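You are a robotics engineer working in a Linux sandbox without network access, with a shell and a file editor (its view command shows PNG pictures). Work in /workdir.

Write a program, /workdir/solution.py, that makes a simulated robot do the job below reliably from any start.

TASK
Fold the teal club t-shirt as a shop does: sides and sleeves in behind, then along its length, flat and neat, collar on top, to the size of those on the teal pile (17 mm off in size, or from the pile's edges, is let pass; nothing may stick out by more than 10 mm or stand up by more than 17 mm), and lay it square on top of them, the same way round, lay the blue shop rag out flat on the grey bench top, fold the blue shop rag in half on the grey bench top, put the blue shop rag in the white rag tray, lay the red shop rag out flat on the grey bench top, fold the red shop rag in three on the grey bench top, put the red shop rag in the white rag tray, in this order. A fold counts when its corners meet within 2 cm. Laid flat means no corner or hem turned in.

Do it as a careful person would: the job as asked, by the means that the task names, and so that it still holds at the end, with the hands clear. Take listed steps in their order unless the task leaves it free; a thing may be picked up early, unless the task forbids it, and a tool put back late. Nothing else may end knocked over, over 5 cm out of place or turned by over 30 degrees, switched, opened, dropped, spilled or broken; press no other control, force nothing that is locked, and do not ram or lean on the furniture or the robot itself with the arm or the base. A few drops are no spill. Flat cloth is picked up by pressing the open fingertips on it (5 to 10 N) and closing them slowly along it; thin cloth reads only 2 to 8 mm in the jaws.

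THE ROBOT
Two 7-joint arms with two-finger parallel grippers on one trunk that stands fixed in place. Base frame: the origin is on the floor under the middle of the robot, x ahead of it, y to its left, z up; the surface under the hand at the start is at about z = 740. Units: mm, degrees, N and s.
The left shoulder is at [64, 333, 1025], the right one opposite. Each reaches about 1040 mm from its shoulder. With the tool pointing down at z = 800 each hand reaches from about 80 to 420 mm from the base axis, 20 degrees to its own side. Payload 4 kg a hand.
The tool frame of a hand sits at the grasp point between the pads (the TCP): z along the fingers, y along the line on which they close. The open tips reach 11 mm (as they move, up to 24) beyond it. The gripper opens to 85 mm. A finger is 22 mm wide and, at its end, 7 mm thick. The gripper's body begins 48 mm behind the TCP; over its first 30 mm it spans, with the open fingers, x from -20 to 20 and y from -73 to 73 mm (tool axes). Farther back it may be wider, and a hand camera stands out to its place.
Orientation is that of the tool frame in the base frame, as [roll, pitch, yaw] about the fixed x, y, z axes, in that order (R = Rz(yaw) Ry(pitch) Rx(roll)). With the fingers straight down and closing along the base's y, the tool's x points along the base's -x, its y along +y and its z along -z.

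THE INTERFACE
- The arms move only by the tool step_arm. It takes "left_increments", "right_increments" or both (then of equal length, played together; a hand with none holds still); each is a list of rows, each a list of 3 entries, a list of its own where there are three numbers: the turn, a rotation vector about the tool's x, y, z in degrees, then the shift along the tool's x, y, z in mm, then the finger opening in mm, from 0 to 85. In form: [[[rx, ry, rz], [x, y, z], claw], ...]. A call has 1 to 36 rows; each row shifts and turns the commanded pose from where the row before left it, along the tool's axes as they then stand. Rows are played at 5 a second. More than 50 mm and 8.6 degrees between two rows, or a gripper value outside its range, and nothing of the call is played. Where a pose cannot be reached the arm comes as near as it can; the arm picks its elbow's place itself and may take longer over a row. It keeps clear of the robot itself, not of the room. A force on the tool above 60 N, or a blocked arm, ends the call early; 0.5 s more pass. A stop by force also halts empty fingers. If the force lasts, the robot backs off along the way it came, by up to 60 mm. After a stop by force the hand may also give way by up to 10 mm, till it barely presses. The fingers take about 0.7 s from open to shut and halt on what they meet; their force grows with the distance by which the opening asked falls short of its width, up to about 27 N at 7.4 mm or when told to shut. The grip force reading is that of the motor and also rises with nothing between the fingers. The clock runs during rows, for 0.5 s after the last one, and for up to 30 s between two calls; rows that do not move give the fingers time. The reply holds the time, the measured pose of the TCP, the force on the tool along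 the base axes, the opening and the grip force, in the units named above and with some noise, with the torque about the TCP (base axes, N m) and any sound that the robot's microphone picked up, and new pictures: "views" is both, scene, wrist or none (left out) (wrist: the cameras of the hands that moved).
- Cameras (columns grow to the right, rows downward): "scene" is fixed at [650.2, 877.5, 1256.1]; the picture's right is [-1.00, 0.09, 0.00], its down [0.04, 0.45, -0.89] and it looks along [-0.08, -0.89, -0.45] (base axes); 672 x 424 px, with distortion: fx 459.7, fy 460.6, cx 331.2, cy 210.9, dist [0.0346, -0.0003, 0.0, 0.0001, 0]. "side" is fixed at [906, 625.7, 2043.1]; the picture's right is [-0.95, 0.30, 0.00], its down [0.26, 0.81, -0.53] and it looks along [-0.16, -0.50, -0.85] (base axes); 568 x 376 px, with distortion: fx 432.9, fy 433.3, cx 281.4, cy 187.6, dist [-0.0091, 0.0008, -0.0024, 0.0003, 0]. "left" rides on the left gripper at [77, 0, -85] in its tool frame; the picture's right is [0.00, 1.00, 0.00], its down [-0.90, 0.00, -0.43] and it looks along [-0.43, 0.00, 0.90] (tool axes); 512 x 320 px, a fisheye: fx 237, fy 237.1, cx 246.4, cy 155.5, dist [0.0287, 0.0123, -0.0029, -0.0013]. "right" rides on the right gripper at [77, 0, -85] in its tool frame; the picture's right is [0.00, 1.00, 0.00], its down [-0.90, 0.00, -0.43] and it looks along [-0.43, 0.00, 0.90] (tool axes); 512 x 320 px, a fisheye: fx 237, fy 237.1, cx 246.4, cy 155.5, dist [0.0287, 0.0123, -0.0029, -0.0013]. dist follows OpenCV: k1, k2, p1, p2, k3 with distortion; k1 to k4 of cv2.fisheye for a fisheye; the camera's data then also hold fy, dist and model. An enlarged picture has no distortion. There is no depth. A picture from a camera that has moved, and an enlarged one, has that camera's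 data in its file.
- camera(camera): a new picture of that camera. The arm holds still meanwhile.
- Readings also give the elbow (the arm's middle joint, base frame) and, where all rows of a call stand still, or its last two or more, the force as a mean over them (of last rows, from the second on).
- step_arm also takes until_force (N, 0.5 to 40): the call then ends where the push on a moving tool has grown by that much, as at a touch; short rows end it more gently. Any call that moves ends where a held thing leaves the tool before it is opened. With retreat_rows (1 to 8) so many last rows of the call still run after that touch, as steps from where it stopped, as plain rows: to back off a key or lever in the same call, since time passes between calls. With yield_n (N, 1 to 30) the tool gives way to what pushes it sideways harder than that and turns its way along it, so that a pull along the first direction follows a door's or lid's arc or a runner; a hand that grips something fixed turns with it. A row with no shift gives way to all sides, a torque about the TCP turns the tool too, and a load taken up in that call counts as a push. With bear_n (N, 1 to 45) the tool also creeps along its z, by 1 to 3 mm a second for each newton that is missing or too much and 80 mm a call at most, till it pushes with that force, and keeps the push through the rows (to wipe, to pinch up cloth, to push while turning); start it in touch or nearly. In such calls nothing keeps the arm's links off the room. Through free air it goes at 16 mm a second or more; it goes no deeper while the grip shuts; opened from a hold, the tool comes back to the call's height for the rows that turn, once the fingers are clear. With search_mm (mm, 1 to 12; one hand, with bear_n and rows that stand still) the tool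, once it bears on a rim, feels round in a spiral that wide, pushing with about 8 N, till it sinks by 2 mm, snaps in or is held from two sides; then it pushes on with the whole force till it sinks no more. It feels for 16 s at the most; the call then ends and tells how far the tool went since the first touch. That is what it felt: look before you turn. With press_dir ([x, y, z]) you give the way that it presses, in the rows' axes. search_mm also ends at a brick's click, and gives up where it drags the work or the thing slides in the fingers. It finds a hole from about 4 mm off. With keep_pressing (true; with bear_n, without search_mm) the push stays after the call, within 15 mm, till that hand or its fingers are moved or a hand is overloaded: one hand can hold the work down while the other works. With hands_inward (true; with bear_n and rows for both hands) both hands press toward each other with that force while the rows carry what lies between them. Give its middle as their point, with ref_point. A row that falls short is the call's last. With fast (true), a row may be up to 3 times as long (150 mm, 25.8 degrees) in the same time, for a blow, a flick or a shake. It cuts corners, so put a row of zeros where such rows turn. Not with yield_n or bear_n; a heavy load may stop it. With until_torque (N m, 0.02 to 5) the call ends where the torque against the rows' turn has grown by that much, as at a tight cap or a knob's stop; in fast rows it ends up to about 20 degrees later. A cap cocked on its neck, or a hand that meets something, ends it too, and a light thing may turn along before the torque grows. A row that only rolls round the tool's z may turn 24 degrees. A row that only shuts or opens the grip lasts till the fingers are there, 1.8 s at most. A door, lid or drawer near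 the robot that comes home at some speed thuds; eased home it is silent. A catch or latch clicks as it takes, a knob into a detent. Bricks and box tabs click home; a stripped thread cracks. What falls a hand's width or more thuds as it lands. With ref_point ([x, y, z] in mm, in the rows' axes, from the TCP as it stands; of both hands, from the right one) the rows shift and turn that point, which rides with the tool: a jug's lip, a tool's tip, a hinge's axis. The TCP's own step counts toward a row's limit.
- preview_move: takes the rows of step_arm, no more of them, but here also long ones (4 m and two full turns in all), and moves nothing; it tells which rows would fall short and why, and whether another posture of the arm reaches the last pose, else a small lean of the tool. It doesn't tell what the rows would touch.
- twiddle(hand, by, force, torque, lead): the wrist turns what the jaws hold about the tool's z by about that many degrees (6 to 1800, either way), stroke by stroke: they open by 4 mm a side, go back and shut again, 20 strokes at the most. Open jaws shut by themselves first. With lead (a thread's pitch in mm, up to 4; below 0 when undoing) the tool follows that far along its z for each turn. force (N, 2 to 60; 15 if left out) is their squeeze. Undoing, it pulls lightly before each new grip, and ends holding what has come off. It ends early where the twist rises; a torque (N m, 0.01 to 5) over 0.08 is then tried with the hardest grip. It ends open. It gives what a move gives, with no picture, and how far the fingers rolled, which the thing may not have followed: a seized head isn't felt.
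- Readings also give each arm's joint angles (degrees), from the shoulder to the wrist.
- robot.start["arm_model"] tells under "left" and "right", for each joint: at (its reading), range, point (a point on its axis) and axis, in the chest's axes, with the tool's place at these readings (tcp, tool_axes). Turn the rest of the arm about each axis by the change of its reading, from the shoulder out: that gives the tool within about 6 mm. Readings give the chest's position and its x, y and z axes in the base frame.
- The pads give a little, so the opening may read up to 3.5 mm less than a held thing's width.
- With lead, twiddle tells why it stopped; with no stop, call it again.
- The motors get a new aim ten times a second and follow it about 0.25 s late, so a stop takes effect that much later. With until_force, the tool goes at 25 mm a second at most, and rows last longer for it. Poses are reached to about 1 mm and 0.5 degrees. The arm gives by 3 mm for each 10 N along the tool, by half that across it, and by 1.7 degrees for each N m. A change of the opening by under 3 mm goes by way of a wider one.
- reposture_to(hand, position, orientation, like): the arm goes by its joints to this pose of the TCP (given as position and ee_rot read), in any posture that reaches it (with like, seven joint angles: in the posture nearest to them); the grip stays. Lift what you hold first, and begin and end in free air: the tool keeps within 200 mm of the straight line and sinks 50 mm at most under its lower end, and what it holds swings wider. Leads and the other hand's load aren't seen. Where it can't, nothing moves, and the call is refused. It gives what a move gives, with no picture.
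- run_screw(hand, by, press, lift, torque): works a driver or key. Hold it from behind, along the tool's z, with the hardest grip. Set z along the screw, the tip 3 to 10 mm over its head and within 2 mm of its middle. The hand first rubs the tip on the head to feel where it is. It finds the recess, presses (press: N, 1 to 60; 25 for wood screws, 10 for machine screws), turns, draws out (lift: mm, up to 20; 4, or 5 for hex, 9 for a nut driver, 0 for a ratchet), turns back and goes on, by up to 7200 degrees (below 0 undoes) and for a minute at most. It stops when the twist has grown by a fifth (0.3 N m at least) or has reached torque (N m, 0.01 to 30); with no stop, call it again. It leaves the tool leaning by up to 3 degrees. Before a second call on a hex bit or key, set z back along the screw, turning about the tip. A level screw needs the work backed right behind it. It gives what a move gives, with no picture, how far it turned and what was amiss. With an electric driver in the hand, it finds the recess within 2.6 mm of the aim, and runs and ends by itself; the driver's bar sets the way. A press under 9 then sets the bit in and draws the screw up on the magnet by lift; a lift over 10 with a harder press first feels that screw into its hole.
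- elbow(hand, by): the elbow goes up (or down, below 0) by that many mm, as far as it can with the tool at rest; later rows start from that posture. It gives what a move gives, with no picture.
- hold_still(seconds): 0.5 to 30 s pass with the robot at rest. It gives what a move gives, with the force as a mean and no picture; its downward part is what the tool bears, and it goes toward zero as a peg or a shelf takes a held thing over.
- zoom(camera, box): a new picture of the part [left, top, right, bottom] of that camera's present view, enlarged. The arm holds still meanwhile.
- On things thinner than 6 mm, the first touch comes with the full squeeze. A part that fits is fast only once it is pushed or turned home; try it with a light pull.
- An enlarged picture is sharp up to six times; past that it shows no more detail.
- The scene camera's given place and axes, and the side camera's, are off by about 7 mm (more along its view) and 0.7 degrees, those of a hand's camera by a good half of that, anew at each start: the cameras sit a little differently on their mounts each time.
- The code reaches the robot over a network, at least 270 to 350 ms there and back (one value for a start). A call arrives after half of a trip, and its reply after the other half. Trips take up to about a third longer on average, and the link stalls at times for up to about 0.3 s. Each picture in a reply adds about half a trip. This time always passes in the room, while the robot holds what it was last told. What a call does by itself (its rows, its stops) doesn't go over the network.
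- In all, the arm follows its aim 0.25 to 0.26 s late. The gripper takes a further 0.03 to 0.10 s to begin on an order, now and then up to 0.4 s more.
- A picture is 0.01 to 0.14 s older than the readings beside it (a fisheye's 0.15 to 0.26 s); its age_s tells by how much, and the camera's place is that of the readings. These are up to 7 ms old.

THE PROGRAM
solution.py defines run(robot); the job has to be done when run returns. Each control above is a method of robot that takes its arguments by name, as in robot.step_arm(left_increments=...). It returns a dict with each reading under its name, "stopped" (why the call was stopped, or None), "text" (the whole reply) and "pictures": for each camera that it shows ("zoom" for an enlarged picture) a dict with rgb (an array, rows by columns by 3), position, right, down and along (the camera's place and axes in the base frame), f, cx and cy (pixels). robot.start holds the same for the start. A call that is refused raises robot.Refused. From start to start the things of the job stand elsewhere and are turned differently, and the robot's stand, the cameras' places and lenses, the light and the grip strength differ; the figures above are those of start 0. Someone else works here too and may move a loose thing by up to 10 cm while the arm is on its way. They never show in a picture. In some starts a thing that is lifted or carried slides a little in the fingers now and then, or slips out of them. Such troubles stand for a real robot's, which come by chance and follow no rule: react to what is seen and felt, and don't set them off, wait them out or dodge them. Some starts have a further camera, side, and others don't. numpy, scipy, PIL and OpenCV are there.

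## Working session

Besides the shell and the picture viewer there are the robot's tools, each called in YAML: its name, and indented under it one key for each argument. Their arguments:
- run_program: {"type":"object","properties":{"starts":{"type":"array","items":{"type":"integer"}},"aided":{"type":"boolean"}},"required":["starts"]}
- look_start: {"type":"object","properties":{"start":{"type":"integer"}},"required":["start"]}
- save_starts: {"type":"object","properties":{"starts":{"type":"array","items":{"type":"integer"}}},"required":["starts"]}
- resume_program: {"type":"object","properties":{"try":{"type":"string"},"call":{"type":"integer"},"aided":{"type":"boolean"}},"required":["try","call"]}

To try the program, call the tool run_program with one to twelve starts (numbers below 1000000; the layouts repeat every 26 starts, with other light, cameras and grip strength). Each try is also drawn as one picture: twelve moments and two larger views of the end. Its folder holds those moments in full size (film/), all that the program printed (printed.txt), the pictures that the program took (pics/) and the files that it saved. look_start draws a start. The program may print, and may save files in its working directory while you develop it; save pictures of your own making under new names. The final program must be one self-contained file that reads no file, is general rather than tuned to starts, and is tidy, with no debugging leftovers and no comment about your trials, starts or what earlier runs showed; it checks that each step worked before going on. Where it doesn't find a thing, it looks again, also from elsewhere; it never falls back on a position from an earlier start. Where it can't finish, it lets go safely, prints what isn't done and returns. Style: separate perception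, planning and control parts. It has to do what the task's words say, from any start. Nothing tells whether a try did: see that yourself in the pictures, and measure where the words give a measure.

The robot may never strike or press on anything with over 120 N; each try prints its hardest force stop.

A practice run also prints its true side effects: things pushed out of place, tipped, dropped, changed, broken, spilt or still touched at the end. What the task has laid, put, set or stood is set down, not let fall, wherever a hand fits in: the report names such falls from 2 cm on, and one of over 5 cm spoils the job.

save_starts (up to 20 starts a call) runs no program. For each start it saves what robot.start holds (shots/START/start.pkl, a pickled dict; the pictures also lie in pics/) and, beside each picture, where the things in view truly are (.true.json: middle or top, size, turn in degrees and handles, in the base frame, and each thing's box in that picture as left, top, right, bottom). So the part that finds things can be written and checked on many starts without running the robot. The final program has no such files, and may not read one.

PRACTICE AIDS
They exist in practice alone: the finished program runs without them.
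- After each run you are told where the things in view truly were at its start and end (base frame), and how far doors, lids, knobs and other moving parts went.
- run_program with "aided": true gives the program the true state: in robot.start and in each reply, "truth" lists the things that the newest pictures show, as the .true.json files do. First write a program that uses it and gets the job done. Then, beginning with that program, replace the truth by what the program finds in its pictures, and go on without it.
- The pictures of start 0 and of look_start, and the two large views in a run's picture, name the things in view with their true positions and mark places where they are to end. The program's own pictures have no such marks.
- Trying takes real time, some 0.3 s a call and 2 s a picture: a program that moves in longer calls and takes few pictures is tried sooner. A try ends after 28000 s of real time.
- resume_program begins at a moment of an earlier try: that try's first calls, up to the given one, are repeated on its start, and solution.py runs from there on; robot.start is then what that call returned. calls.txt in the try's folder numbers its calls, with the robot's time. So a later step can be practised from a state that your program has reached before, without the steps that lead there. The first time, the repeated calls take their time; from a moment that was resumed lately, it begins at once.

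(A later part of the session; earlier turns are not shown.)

View /workdir/out/c.png

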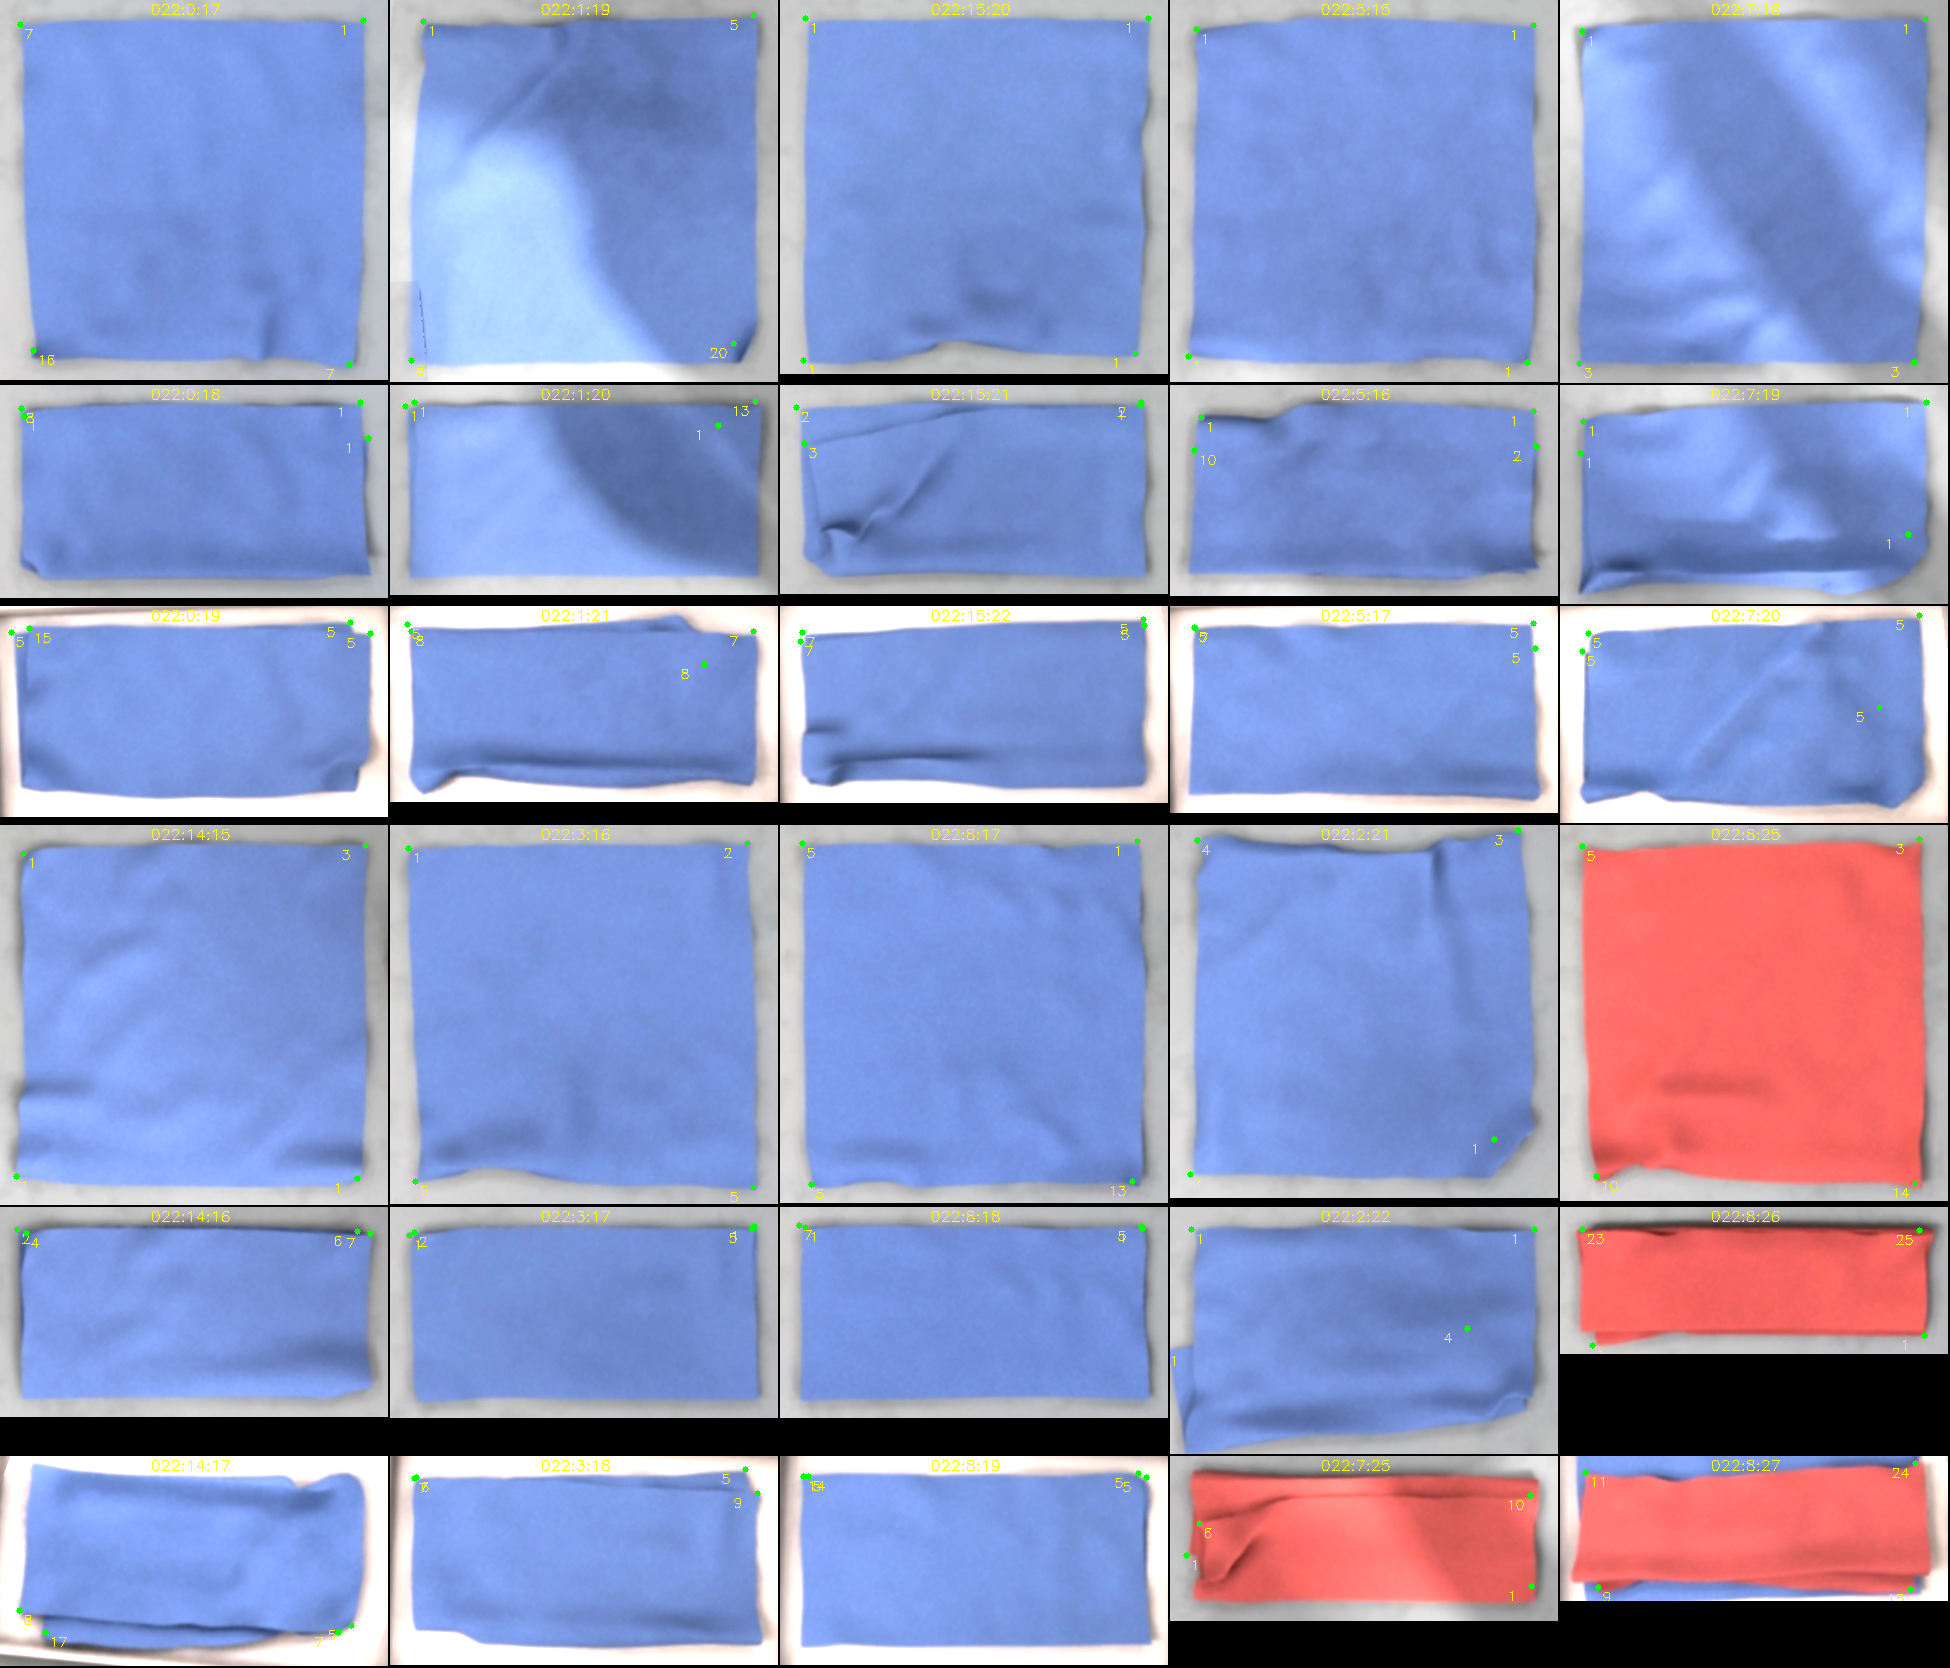

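```bash
cd /workdir; ls; wc -l src/*; cat tools/b.sh tools/m.sh
```

```text
exp
log.txt
old
out
pics
runs
shots
solution.py
src
start0
tools
    65 src/a_head.py
   212 src/b_kin.py
   174 src/d_cam.py
     2 src/dev_starts.py
   163 src/e_see.py
   202 src/f_fit.py
   337 src/g_plan.py
   362 src/h_ctl.py
   129 src/i_eyes.py
   138 src/j_moves.py
   282 src/k_job.py
   174 src/l_rags.py
    97 src/z_dev.py
  2337 total
#!/bin/bash
cd /workdir; cat src/[a-y]_*.py src/dev_starts.py src/z_dev.py exp/$1.py > solution.py
#!/bin/bash
cd /workdir
one(){ timeout 400 python3 tools/mock.py $1 $FLIP 2>&1 | tail -1 | tr '\n' ' '; echo "plans $(grep -c PLAN out/mock_$1/log.txt) repo $(grep -c reposture out/mock_$1/log.txt)"; grep -E "TROUBLE|Error|^Trouble|^NoWay${MORE}" out/mock_$1/log.txt | head -${N:-6} | cut -c1-200; }
export -f one; printf '%s\n' "$@" | xargs -P2 -I{} bash -c 'one {} > out/m_{}.txt'; for s in "$@"; do cat out/m_$s.txt; done
```

```bash
cd /workdir; cat src/a_head.py src/b_kin.py src/g_plan.py
```

```text
import contextlib
import copy
import functools
import itertools
import math
import time

import cv2
import numpy as np
from scipy import ndimage
from scipy.optimize import least_squares, minimize
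from scipy.spatial.transform import Rotation

HANDS = ("left", "right")
OTHER = {"left": "right", "right": "left"}
SIDE = {"left": 1.0, "right": -1.0}
BENCH = 740.0
TRAY_SIZE = (330.0, 200.0)
TRAY_FLOOR = BENCH + 4
TRAY_RIM = BENCH + 28
PILE_SIZE = (217.0, 179.0)
PILE_TOP = BENCH + 40
CLOTHS = {"teal": "teal t-shirt", "blue": "blue rag", "red": "red rag"}


class Trouble(Exception):
    """A step could not be carried out."""


class NoWay(Trouble):
    """The arms cannot make a move; nothing was done."""


class Untidy(Trouble):
    """A fold did not come out well; it is undone by lifting the cloth at a spot."""

    def __init__(self, flaw, shape, spot):
        super().__init__(flaw)
        self.shape, self.spot = shape, spot


def unit(v):
    v = np.asarray(v, float)
    return v / max(np.linalg.norm(v), 1e-9)


def length(v):
    return float(np.linalg.norm(v))


def heading(v):
    return math.degrees(math.atan2(v[1], v[0]))


def direction(degrees):
    return np.array([math.cos(math.radians(degrees)), math.sin(math.radians(degrees))])


def left_of(v):
    return np.array([-v[1], v[0]])


def wrap(degrees, period=360.0):
    return (degrees + period / 2) % period - period / 2


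# ======================================================================================
# Kinematics
# ======================================================================================
# A pose is [x, y, z, yaw, lean_x, lean_y]: the TCP's place, the turn about the fingers
# (not wrapped, so that it also tells which way round the wrist goes) and the angle by
# which the fingers lean away from straight down, as a vector along the bench.

FINGERS_DOWN = np.diag([-1.0, 1.0, -1.0])
CAMERA_ON_TOOL = np.array([77.0, 0.0, -85.0])
CAMERA_AXES = np.array([[0.0, 1.0, 0.0], [-0.902, 0.0, -0.432], [-0.432, 0.0, 0.902]])
HAND_BALLS = np.array([(0, 0, -240), (0, 0, -170), (0, 0, -110), (0, 0, -65), CAMERA_ON_TOOL,
                       (0, 45, -55), (0, -45, -55), (0, 0, -15), (0, 0, 22)], float)
BALL_RADII = np.array([52, 52, 52, 65, 55, 50, 50, 55, 50, 48, 48, 42, 28, 22, 22, 26, 18], float)
ROW_TURN = 7.9


def turn_matrix(axis, radians):
    x, y, z = axis
    c, s = math.cos(radians), math.sin(radians)
    k = 1 - c
    return np.array([[c + x * x * k, x * y * k - z * s, x * z * k + y * s],
                     [y * x * k + z * s, c + y * y * k, y * z * k - x * s],
                     [z * x * k - y * s, z * y * k + x * s, c + z * z * k]])


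def lean_matrix(lean):
    size = math.hypot(lean[0], lean[1])
    if size < 1e-6:
        return np.eye(3)
    return turn_matrix((lean[1] / size, -lean[0] / size, 0.0), math.radians(size))


def tool_axes(pose):
    return lean_matrix(pose[4:6]) @ turn_matrix((0, 0, 1), math.radians(pose[3])) @ FINGERS_DOWN


def tool_at(place, yaw, lean=(0.0, 0.0), point=(0.0, 0.0, 0.0)):
    """The pose that puts a point of the tool at a place."""
    pose = np.array([*place, yaw, *lean], float)
    pose[:3] -= tool_axes(pose) @ point
    return pose


def shifted(pose, xy=(0.0, 0.0), up=0.0):
    return pose + (*xy, up, 0.0, 0.0, 0.0)


def turn_vector(matrix):
    axis = 0.5 * np.array([matrix[2, 1] - matrix[1, 2], matrix[0, 2] - matrix[2, 0],
                           matrix[1, 0] - matrix[0, 1]])
    sine = length(axis)
    return axis if sine < 1e-9 else axis * math.atan2(sine, (np.trace(matrix) - 1) / 2) / sine


def fingertips(opening=0.0):
    """The point between the fingertips; they swing on arcs, so it depends on the opening."""
    return np.array([0.0, 0.0, 24.0 - 57.0 + math.sqrt(57.0 ** 2 - (opening / 2 - 5.0) ** 2)])


class Arm:
    """The joints of one arm."""

    def __init__(self, model, chest):
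        self.at = np.array(model["at"], float)
        self.low, self.high = np.array(model["range"], float).T
        self.points = np.array(model["point"], float) + chest
        self.axes = np.array([unit(a) for a in model["axis"]])
        self.tcp = np.array(model["tcp"], float) + chest
        self.tool = Rotation.from_matrix(np.array(model["tool_axes"], float).T).as_matrix()
        self.shoulder = np.array([*self.points[0, :2], self.points[1, 2]])
        self.upper = length(self.points[3] - self.shoulder)
        self.fore = length(self.points[5] - self.points[3])
        self.hand = length(self.tcp - self.points[5])
        self.roll_sense = np.sign(self.axes[6] @ self.tool[:, 2])
        self.base_sense = np.sign(self.axes[0, 2])

    def forward(self, joints):
        """The tool's place and axes, and each joint's point and axis."""
        turn, shift = np.eye(3), np.zeros(3)
        points, axes = np.empty((7, 3)), np.empty((7, 3))
        for i in range(7):
            points[i] = turn @ self.points[i] + shift
            axes[i] = turn @ self.axes[i]
            turn = turn @ turn_matrix(self.axes[i], math.radians(joints[i] - self.at[i]))
            shift = points[i] - turn @ self.points[i]
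        return turn @ self.tcp + shift, turn @ self.tool, points, axes

    def solve(self, joints, pose, rounds=8, like=None):
        """The nearest joint angles for a pose, or None. With like, they are drawn toward these."""
        goal = tool_axes(pose)
        joints = np.array(joints, float)
        for done in range(rounds):
            tcp, tool, points, axes = self.forward(joints)
            miss = np.concatenate([(pose[:3] - tcp) / 1000, 0.3 * turn_vector(goal @ tool.T)])
            drawing = like is not None and done < rounds - 6
            if length(miss) < 7e-4 and not drawing:
                return joints
            lever = tcp - points
            swing = axes[:, [1, 2, 0]] * lever[:, [2, 0, 1]] - axes[:, [2, 0, 1]] * lever[:, [1, 2, 0]]
            jacobian = np.vstack([swing.T / 1000, 0.3 * axes.T])
            wish = 0.4 * np.radians(like - joints) if drawing else np.zeros(7)
            free = np.ones(7)
            for _ in range(3):
                used = jacobian * free
                step = wish * free + used.T @ np.linalg.solve(
                    used @ used.T + 2e-5 * np.eye(6), miss - used @ wish)
                stuck = ((joints >= self.high - 2) & (step > 0)) | ((joints <= self.low + 2) & (step < 0))
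                if not stuck.any():
                    break
                free[stuck] = 0
            step = np.degrees(step)
            joints = np.clip(joints + step * min(1.0, 15 / max(np.abs(step).max(), 1e-9)),
                             self.low + 2, self.high - 2)
        return None

    def upright(self, pose):
        """The arm's bearing and its three bends for a pose, with the elbow straight up."""
        fingers = tool_axes(pose)[:, 2]
        wrist = pose[:3] - self.hand * fingers - self.shoulder
        out, span = math.hypot(wrist[0], wrist[1]), length(wrist)
        reach = min(span, self.upper + self.fore - 1)
        at_shoulder = math.acos(np.clip((self.upper ** 2 + reach ** 2 - self.fore ** 2) / (2 * self.upper * reach), -1, 1))
        at_elbow = math.acos(np.clip((reach ** 2 - self.upper ** 2 - self.fore ** 2) / (2 * self.upper * self.fore), -1, 1))
        dip = math.atan2(out, wrist[2]) - at_shoulder
        forearm = np.array([*(math.sin(dip + at_elbow) * unit(wrist[:2])), math.cos(dip + at_elbow)])
        bend = math.acos(np.clip(forearm @ fingers, -1, 1))
        return heading(wrist), math.degrees(dip), math.degrees(at_elbow), math.degrees(bend), span

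    def natural(self, pose, swivel=0.0):
        """Joint angles for a pose with the elbow up (or swung aside by about swivel), or None."""
        bearing, dip, elbow, bend, _ = self.upright(pose)
        roll = self.roll_sense * (180 + bearing - pose[3])
        like = np.array([self.base_sense * bearing + swivel / 2, max(dip, 10), swivel, elbow, -swivel / 2, bend, roll])
        joints = self.solve(np.clip(like, self.low + 5, self.high - 5), pose, rounds=22, like=like)
        return joints if joints is not None and abs(joints[6] - roll) < 150 else None

    def at_ease(self, pose):
        """Whether a pose leaves the joints some play."""
        _, _, _, bend, span = self.upright(pose)
        return bend < 104 and 262 < span < self.upper + self.fore - 25

    def posed(self, place, yaw, lean=(0.0, 0.0), point=(0.0, 0.0, 0.0)):
        """The pose that puts a point of the tool at a place, leaning as nearly so as the arm allows."""
        outward = unit(np.asarray(place[:2]) - self.shoulder[:2])
        for more in sorted(range(-45, 91, 3), key=abs):
            pose = tool_at(place, yaw, np.add(lean, more * outward), point)
            if self.at_ease(pose):
                break
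        return pose

    def mid_yaw(self, xy):
        """The yaw at which the last joint stands in the middle of its range."""
        return 180 + heading(np.asarray(xy[:2]) - self.shoulder[:2])

    def yaws(self, xy, yaw, period=180.0):
        """Of the yaws that are alike, those that the last joint allows; the easiest first."""
        middle = self.mid_yaw(xy)
        nearest = wrap(yaw - middle, period)
        return [middle + off for off in (nearest, nearest - math.copysign(period, nearest)) if abs(off) < 160]

    def pose_of(self, place, angles, joints):
        axes = Rotation.from_euler("xyz", angles, degrees=True).as_matrix()
        fingers = axes[:, 2]
        lean = math.degrees(math.acos(np.clip(-fingers[2], -1, 1))) * unit(fingers[:2])
        yaw = heading((lean_matrix(lean).T @ axes @ FINGERS_DOWN)[:, 0])
        expected = self.mid_yaw(place - self.hand * fingers) - self.roll_sense * joints[6]
        return tool_at(place, expected + wrap(yaw - expected), lean)

    def balls(self, joints):
        """The centres of balls that cover the arm; the last one is at the fingertips."""
        tcp, tool, points, _ = self.forward(joints)
        upper = self.shoulder + np.outer((0.3, 0.55, 0.8), points[3] - self.shoulder)
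        fore = points[3] + np.outer((0, 0.25, 0.5, 0.75, 1), points[5] - points[3])
        return np.vstack([upper, fore, tcp + HAND_BALLS @ tool.T])

    def trace(self, joints, poses, most=115.0):
        """The joint angles at the last of these poses and the balls at each.

        None if a pose is out of reach, or if the shoulder would twist by more than most.
        """
        balls = []
        for pose in poses:
            joints = self.solve(joints, pose)
            if joints is None or np.abs(joints[[0, 2]]).max() > most:
                return None
            balls.append(self.balls(joints))
        return joints, np.array(balls)

    def sweep(self, first, last):
        """The balls on the way from one posture to another by the joints."""
        return np.array([self.balls(joints) for joints in np.linspace(first, last, 12)])


def in_step(starts, ways, pace):
    """Cuts the ways of one or both hands into rows that keep step with each other."""
    rows = {h: [] for h in ways}
    last = dict(starts)
    for i, step in enumerate(np.broadcast_to(pace, len(next(iter(ways.values()))))):
        changes = {h: ways[h][i] - last[h] for h in ways}
        count = max(math.ceil(max(length(c[:3]) / step, length(c[3:]) / ROW_TURN, 1) - 1e-6) for c in changes.values())
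        for h in ways:
            rows[h] += [last[h] + changes[h] * k / count for k in range(1, count + 1)]
            last[h] = ways[h][i]
    return rows


def arms_apart(first, second):
    """The least gap between two arms, or just their hands, along their rows of balls."""
    gaps = np.linalg.norm(first[..., :, None, :] - second[..., None, :, :], axis=-1)
    radii = BALL_RADII[-first.shape[-2]:]
    return (gaps - radii[:, None] - radii).min() - 14


# ======================================================================================
# Planning
# ======================================================================================

class Room:
    """What the arms and the cloths have to keep clear of."""

    NEAR, FAR, STAND_TOP = 200.0, 990.0, 900.0

    def __init__(self):
        self.right, self.left = -490.0, 500.0
        self.pile = self.tray = None
        self.cloths = {}

    def arm_gap(self, balls):
        """How far rows of balls keep from the walls, the robot's stand, the bench and what stands on it."""
        x, y, z = np.moveaxis(balls, -1, 0)
        under = z - BALL_RADII * (np.arange(len(BALL_RADII)) < len(BALL_RADII) - 1)
        gaps = [y - BALL_RADII - self.right - 12, self.FAR - x - BALL_RADII, under[..., :-1] - BENCH - 4,
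                np.maximum(x - self.NEAR + 15, z - self.STAND_TOP) - BALL_RADII]
        if self.pile:
            gaps.append(np.maximum(self.pile.distance(balls[..., :2]) - BALL_RADII - 12, under - PILE_TOP - 3))
        if self.tray:
            off_rim = np.abs((np.abs(self.tray.local(balls[..., :2])) - self.tray.size / 2 + 2).max(-1))
            gaps.append(np.maximum(off_rim - BALL_RADII, under - TRAY_RIM - 6))
        return min(gap.min() for gap in gaps)

    def finger_gap(self, spots, floor):
        """How far fingertips at these places keep from the tray's rim and from the sides of the pile."""
        off_rim = np.abs((np.abs(self.tray.local(spots)) - self.tray.size / 2 + 2).max(-1)).min() - 2
        return math.inf if floor >= PILE_TOP else min(off_rim, self.pile.distance(spots).min() - 6)

    def floor_at(self, place):
        """The height of what lies under a place."""
        if self.pile.distance(place) == 0:
            return PILE_TOP
        return TRAY_FLOOR if self.tray.distance(place) == 0 else BENCH

    def space(self, cloth):
        """A function that tells how far places lie from the bench's edges and from the other things."""
        grid = Grid((100, -760), (1100, 860), 8.0)
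        places = grid.places()
        x, y = np.moveaxis(places, -1, 0)
        free = (x > self.NEAR) & (x < self.FAR) & (y > self.right) & (y < self.left)
        for box in (self.pile, self.tray):
            free &= box.distance(places) > 0
        for other, shape in self.cloths.items():
            if other != cloth:
                free &= shape.inside(places) < 0
        field = grid.cell * (ndimage.distance_transform_edt(free) - ndimage.distance_transform_edt(~free))
        return lambda spots: grid.read(field, spots)

    def placings(self, cloth, footprint, bearings, bother):
        """Places, bearings and costs for a footprint (points along and across the bearing); the best first.

        bother(places, bearing) adds what else speaks against them.
        """
        space = self.space(cloth)
        places = Grid((220, -500), (900, 700), 20.0).places().reshape(-1, 2)
        found = []
        for bearing in bearings:
            crowding = np.maximum(28 - space(places[:, None] + rotated(footprint, bearing)), 0)
            costs = 4 * crowding.max(1) + 8 * crowding.mean(1) + bother(places, bearing)
            found += [(costs[i], bearing, places[i]) for i in np.argsort(costs)[:40]]
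        given = []
        for cost, bearing, place in sorted(found, key=lambda entry: entry[0]):
            if not any(abs(wrap(bearing - b)) < 20 and length(place - p) < 50 for b, p in given):
                given.append((bearing, place))
                yield place, bearing, cost


class Grip:
    """Where and how to pinch cloth.

    The fingers come down round spot and close along outward, or up to play degrees off it. The hand
    slides meanwhile, so that one finger may stay put. spare is the cloth beyond the pinch, and least
    is what the jaws should read.
    """

    def __init__(self, spot, outward, opening, spare, play=30, slide=0.0, floor=BENCH, dip=0.0, least=1.85):
        self.spot, self.outward, self.least = np.asarray(spot, float), unit(outward), least
        self.opening, self.spare, self.play, self.floor, self.dip = opening, spare, play, floor, dip
        self.slide = -slide * opening / 2 * self.outward
        self.held = self.spot + self.slide
        self.edge = self.held + self.outward * spare

    @classmethod
    def across(cls, edge, outward, opening, depth, **options):
        """Rolls an edge up against the outer finger; the inner one comes down so deep within the cloth."""
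        grip = cls(edge - unit(outward) * (depth - opening / 2), outward, opening, depth - 4, **options)
        grip.edge = np.asarray(edge, float)
        return grip


class Stop:
    """A moment of a move: where the fingertips are, and by how much the cloth has turned since the pinch."""

    def __init__(self, places, heights, turn=0.0, pace=45.0, lean=(0.0, 0.0)):
        self.places = np.reshape(places, (-1, 2))
        self.heights = np.broadcast_to(heights, len(self.places))
        self.turn, self.pace, self.lean = turn, pace, np.asarray(lean)


class Move:
    """Grips, the stops that they go through, and how they let go.

    At the end the held edges face along ways, and the fingers go on that way by stroke. An edge that
    was turned over is stroked flat; any other is unrolled. result is where the cloth should then lie.
    """

    def __init__(self, grips, stops, ways, stroke, unroll=False, result=None, opening=20.0, rise=1.0):
        self.grips, self.stops, self.stroke, self.unroll, self.result = grips, stops, stroke, unroll, result
        self.ways = np.broadcast_to(ways, (len(grips), 2))
        self.back = (max(grip.spare for grip in grips) + V['uback']) * unroll
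        self.opening, self.rise = self.back + 4 if unroll else opening, rise

    def finger_gap(self, room):
        """How far the fingers keep from the tray and the pile as they let go."""
        first, last = (-self.back, self.stroke + self.opening) if self.unroll else (
            -self.opening / 2, self.stroke + self.opening / 2)
        end = self.stops[-1]
        return min(room.finger_gap(finger_track(place, way, first, last), end.heights[0])
                   for place, way in zip(end.places, self.ways))


def finger_track(place, way, first, last):
    """Points of the patch that fingers cover, from first to last along a way."""
    along, across = np.meshgrid(np.linspace(first - 7, last + 7, 15), (-11, 0, 11))
    return place + along[..., None] * way + across[..., None] * left_of(way)


class Stance:
    """A hand over a grip, turned to a yaw and tilted about the line on which it closes."""

    HOVER = 9.0

    def __init__(self, hand, arm, room, grip, yaw, tilt):
        self.hand, self.arm, self.room, self.grip, self.known = hand, arm, room, grip, {}
        height = grip.floor + self.HOVER + 11 * abs(math.sin(math.radians(tilt)))
        self.pose = tool_at((*grip.spot, height), yaw, tilt * direction(yaw) - grip.dip * grip.outward, fingertips(grip.opening))

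    def posture(self, swivel):
        """The arm's joints and balls, or None if it cannot stand so."""
        if swivel not in self.known:
            joints = self.arm.natural(self.pose, swivel)
            balls = None if joints is None else self.arm.balls(joints)
            self.known[swivel] = (joints, balls) if joints is not None and self.room.arm_gap(balls) > 0 else None
        return self.known[swivel]


class Hold:
    """One hand's way of taking a grip and carrying it through stops; its lean turns with the cloth."""

    def __init__(self, stance, index, stops, lean):
        self.stance, self.index, self.stops, self.lean = stance, index, stops, lean
        self.hand, self.arm, self.grip, self.pinch = stance.hand, stance.arm, stance.grip, stance.pose
        self.traced, self.posture, self.cost = {}, None, 0.0

    def pose(self, stop):
        place, yaw = stop.places[self.index], self.pinch[3] + stop.turn
        lean = rotated(self.lean, stop.turn) + stop.lean
        pose = self.arm.posed((*place, stop.heights[self.index]), yaw, lean, fingertips())
        return shifted(pose, up=np.abs(tool_axes(pose)[2, :2]) @ (11, 8))

    def way(self):
        return [shifted(self.pinch, self.grip.slide, 12)] + [self.pose(stop) for stop in self.stops]

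    def hand_balls(self):
        return np.array([pose[:3] + HAND_BALLS @ tool_axes(pose).T for pose in self.way])

    def balls(self, counts, swivel):
        """The arm's balls along the move, or None if it can't be made."""
        if swivel not in self.traced:
            keys = [self.pinch] + self.way
            poses = [a + (b - a) * k / n for a, b, n in zip(keys, keys[1:], counts) for k in range(1, n + 1)]
            traced = self.arm.trace(self.stance.posture(swivel)[0], poses)
            self.traced[swivel] = traced[1] if traced and self.stance.room.arm_gap(traced[1]) > 0 else None
        return self.traced[swivel]


def hold_choices(hand, arm, room, grips, index, stops):
    """The ways in which a hand may take one of the grips, each with a cost and the elbow's swivel."""
    grip, choices = grips[index], []
    inward = unit(grips[1 - index].held - grip.held) if len(grips) == 2 else np.array([0, -SIDE[hand]])
    for off in (0, grip.play, -grip.play):
        closing = rotated(grip.outward, off)
        if room.finger_gap(finger_track(grip.spot, closing, -grip.opening / 2, grip.opening / 2), grip.floor) < 7:
            continue
        for yaw, tilt in itertools.product(arm.yaws(grip.spot, heading(closing) - 90), (0, 15, -15, 30, -30, 45, -45)):
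            stance = Stance(hand, arm, room, grip, yaw, tilt)
            twist = max(abs(yaw + stop.turn - arm.mid_yaw(stop.places[index])) for stop in stops)
            if twist < 185 and 250 < arm.upright(stance.pose)[4] < arm.upper + arm.fore - 14:
                for lean in (0, 16, 32, 48):
                    hold = Hold(stance, index, stops, lean * inward)
                    cost = 18 * bool(off) + 0.5 * abs(tilt) + 0.5 * lean + 0.25 * max(twist - 90, 0)
                    choices += [(cost + 0.6 * abs(swivel), hold, swivel) for swivel in (0, 45, -45)]
    return sorted(choices, key=lambda choice: choice[0])[:250]


def plan_holds(arms, resting, room, grips, stops, effort=160):
    """The holds with which the hands can take these grips through these stops, or None.

    resting holds the balls of each arm when it is out of the way.
    """
    tips = [np.array([(*grip.edge, grip.floor) for grip in grips])] * 2
    tips += [np.column_stack([stop.places, stop.heights]) for stop in stops]
    turns = np.abs(np.diff([0, 0] + [stop.turn for stop in stops]))
    counts = [1 + int(max(np.linalg.norm(b - a, axis=1).max() / 70, turn / 20))
              for a, b, turn in zip(tips, tips[1:], turns)]
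    teams = []
    for hands in itertools.permutations(HANDS, len(grips)):
        stretch = sum(max(max(length(t[i] - arms[h].shoulder) for t in tips) - 650, 0) for i, h in enumerate(hands))
        crossed = max(max(SIDE[hands[0]] * (t[-1, 1] - t[0, 1]) for t in tips), 0)
        if stretch < 680 and crossed < 130:
            choices = [hold_choices(h, arms[h], room, grips, i, stops) for i, h in enumerate(hands)]
            teams += [(0.1 * stretch + 0.2 * crossed + sum(c[0] for c in team), team) for team in itertools.product(*choices)]

    @functools.cache
    def can_stand(*stances):
        postures = [stance.posture(swivel) for stance, swivel in stances]
        return all(postures) and (len(postures) == 1 or arms_apart(postures[0][1], postures[1][1]) > 0)

    @functools.cache
    def hands_clear(*holds):
        return len(holds) == 1 or arms_apart(holds[0].hand_balls, holds[1].hand_balls) > 0

    for cost, team in sorted(teams, key=lambda entry: entry[0]):
        holds, balls = [hold for _, hold, _ in team], []
        if (any(hold.traced.get(swivel, True) is None for _, hold, swivel in team)
                or not can_stand(*((hold.stance, swivel) for _, hold, swivel in team)) or not hands_clear(*holds)):
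            continue
        for _, hold, swivel in team:
            effort -= 0.01 if swivel in hold.traced else 1
            balls.append(hold.balls(counts, swivel))
            if balls[-1] is None:
                break
        else:
            if arms_apart(balls[0], balls[1] if len(team) == 2 else resting[OTHER[holds[0].hand]]) > 0:
                for _, hold, swivel in team:
                    hold.posture, hold.cost = hold.stance.posture(swivel)[0], cost
                return holds
        if effort < 0:
            break
    return None


def hang_stops(grips, centre, hang, above, turn):
    """Stops that lift held cloth till it hangs free and bring the grips above these places."""
    spots = np.array([grip.held for grip in grips])
    middle, goal = spots.mean(0), above.mean(0)
    start = middle + np.clip(0.6 * (centre - middle), -120, 120)
    start += (np.clip(start, (380, -250), (640, 330)) - start) * 0.6
    stops = [Stop(spots, grips[0].floor + 45), Stop(spots - middle + start, BENCH + hang + 40)]
    steps = 1 + int(abs(turn) / 40)
    for k in range(1, steps + 1):
        share = k / steps
        apart = rotated(spots - middle, share * turn) * (1 - share) + rotated(above - goal, (share - 1) * turn) * share
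        stops.append(Stop(start + (goal - start) * share + apart, BENCH + hang + 40 - 20 * share, share * turn))
    return stops


def lay_stops(ends, bearing, run, turn):
    """Stops that draw hanging cloth out on the bench, toward a bearing, till the grips are at the ends."""
    last = min(70.0, 0.3 * run)
    return [Stop(ends - last * direction(bearing), BENCH + 0.45 * last, turn), Stop(ends, BENCH + 3, turn, pace=25)]


def fold_stops(grips, goals, floor, lean):
    """Stops that turn the held flap over, so that the edge at each grip comes to lie at its goal."""
    held = np.array([grip.edge - grip.outward * grip.spare for grip in grips])
    inward = unit(np.mean(goals, axis=0) - held.mean(0))
    runs = np.array([goal - inward * grip.spare for grip, goal in zip(grips, goals)]) - held
    flaps = np.linalg.norm(runs, axis=1) / 2
    return [Stop(held + along * runs, floor + 3 + up * flaps, pace=25, lean=-share * lean * inward)
            for along, up, share in V['arc']]


def halving_stops(grips, way, hang):
    """Stops that lift a ridge till both halves of the cloth hang from it, and lay them down, one on the other."""
    held = np.array([grip.held for grip in grips])
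    lean = -V['rlean'] * way
    return [Stop(held, BENCH + 0.6 * hang, pace=25), Stop(held, BENCH + hang + 20, pace=25),
            Stop(held + 0.3 * hang * way, BENCH + 0.92 * hang, pace=15),
            Stop(held + (0.8 * hang + 0.7 * V['rdrag']) * way, BENCH + 0.35 * hang, pace=15, lean=lean),
            Stop(held + (hang + V['rdrag']) * way, BENCH + V['rlow'], pace=15, lean=lean)]


def transfer_stops(grips, packet, goal, floor, flip=False, lean=0.0):
    """Stops that lift a folded cloth by the edge that its box's axis points to, and lay it into the box goal.

    That edge ends up where the axis of goal points to; with flip, the other face comes up.
    """
    turn = wrap(heading(goal.axis) - heading(packet.axis) + 180 * flip)
    held = np.array([grip.edge - grip.outward * grip.spare for grip in grips])
    middle = held.mean(0)
    ahead = packet.local(middle)[0]
    hang = ahead + packet.size[0] / 2
    high = max(floor, PILE_TOP) + hang + 40
    start, end = middle - 0.8 * hang * packet.axis, goal.at(ahead + goal.size[0] / 2 - packet.size[0] / 2, 0)
    above = end - goal.axis * (hang + V['drag3'])
    stops = [Stop(held - back * hang * packet.axis, grips[0].floor + 10 + up * hang, pace=25)
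             for back, up in ((0.15, 0.3), (0.5, 0.72), (0.8, 1.05))]
    for share in np.linspace(0, 1, 2 + int(abs(turn) / 30)):
        stops.append(Stop(start + (above - start) * share + rotated(held - middle, share * turn), high, share * turn, pace=25))
    apart = rotated(held - middle, turn)
    lean = -lean * goal.axis
    stops.append(Stop(above + apart, floor + hang + 14, turn, pace=8, lean=lean))
    stops += [Stop(end + apart - goal.axis * (back * hang + drag * V['drag3']), floor + V['tlow'] + up * hang, turn, pace=15, lean=lean)
              for back, drag, up in ((0.85, 1, 0.9), (0.55, 0.6, 0.66), (0.2, 0.2, 0.3), (0, 0, 0))]
    return stops


def level_stops(grips, packet, goal, floor):
    """Stops that carry a folded cloth level, from its box into the box goal."""
    turn = wrap(heading(goal.axis) - heading(packet.axis))
    held = np.array([grip.held for grip in grips]) - packet.centre
    stops = [Stop(packet.centre + (goal.centre - packet.centre) * share + rotated(held, share * turn), TRAY_RIM + 50, share * turn, pace=18)
             for share in np.linspace(0, 1, 2 + int(abs(turn) / 30))]
    return stops + [Stop(stops[-1].places, floor + 4, turn, pace=12)]


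def camera_poses(arms, sample, outline):
    """Hands and poses from which a hand's camera sees most of an outline; the best first."""
    middle = (outline.min(0) + outline.max(0)) / 2
    found = []
    for hand, height, ahead, turn in itertools.product(HANDS, (400, 490, 580), (-70, -20, 30, 80), (0, 90)):
        yaw = 180 - turn * SIDE[hand]
        place = np.clip(middle + ahead * direction(yaw + 180), (330, -380), (760, 640))
        pose = arms[hand].posed((*place, BENCH + height), yaw, -10 * direction(yaw), CAMERA_ON_TOOL)
        seen = sample.from_pose(pose).sees(outline, BENCH).mean()
        found.append((600 * (1 - seen) + 0.12 * height + 0.15 * length(place - middle) + 0.25 * turn
                      + 0.5 * length(pose[4:]) + 0.1 * max(-SIDE[hand] * place[1], -60), hand, pose))
    return [(hand, pose) for _, hand, pose in sorted(found, key=lambda entry: entry[0])]
```

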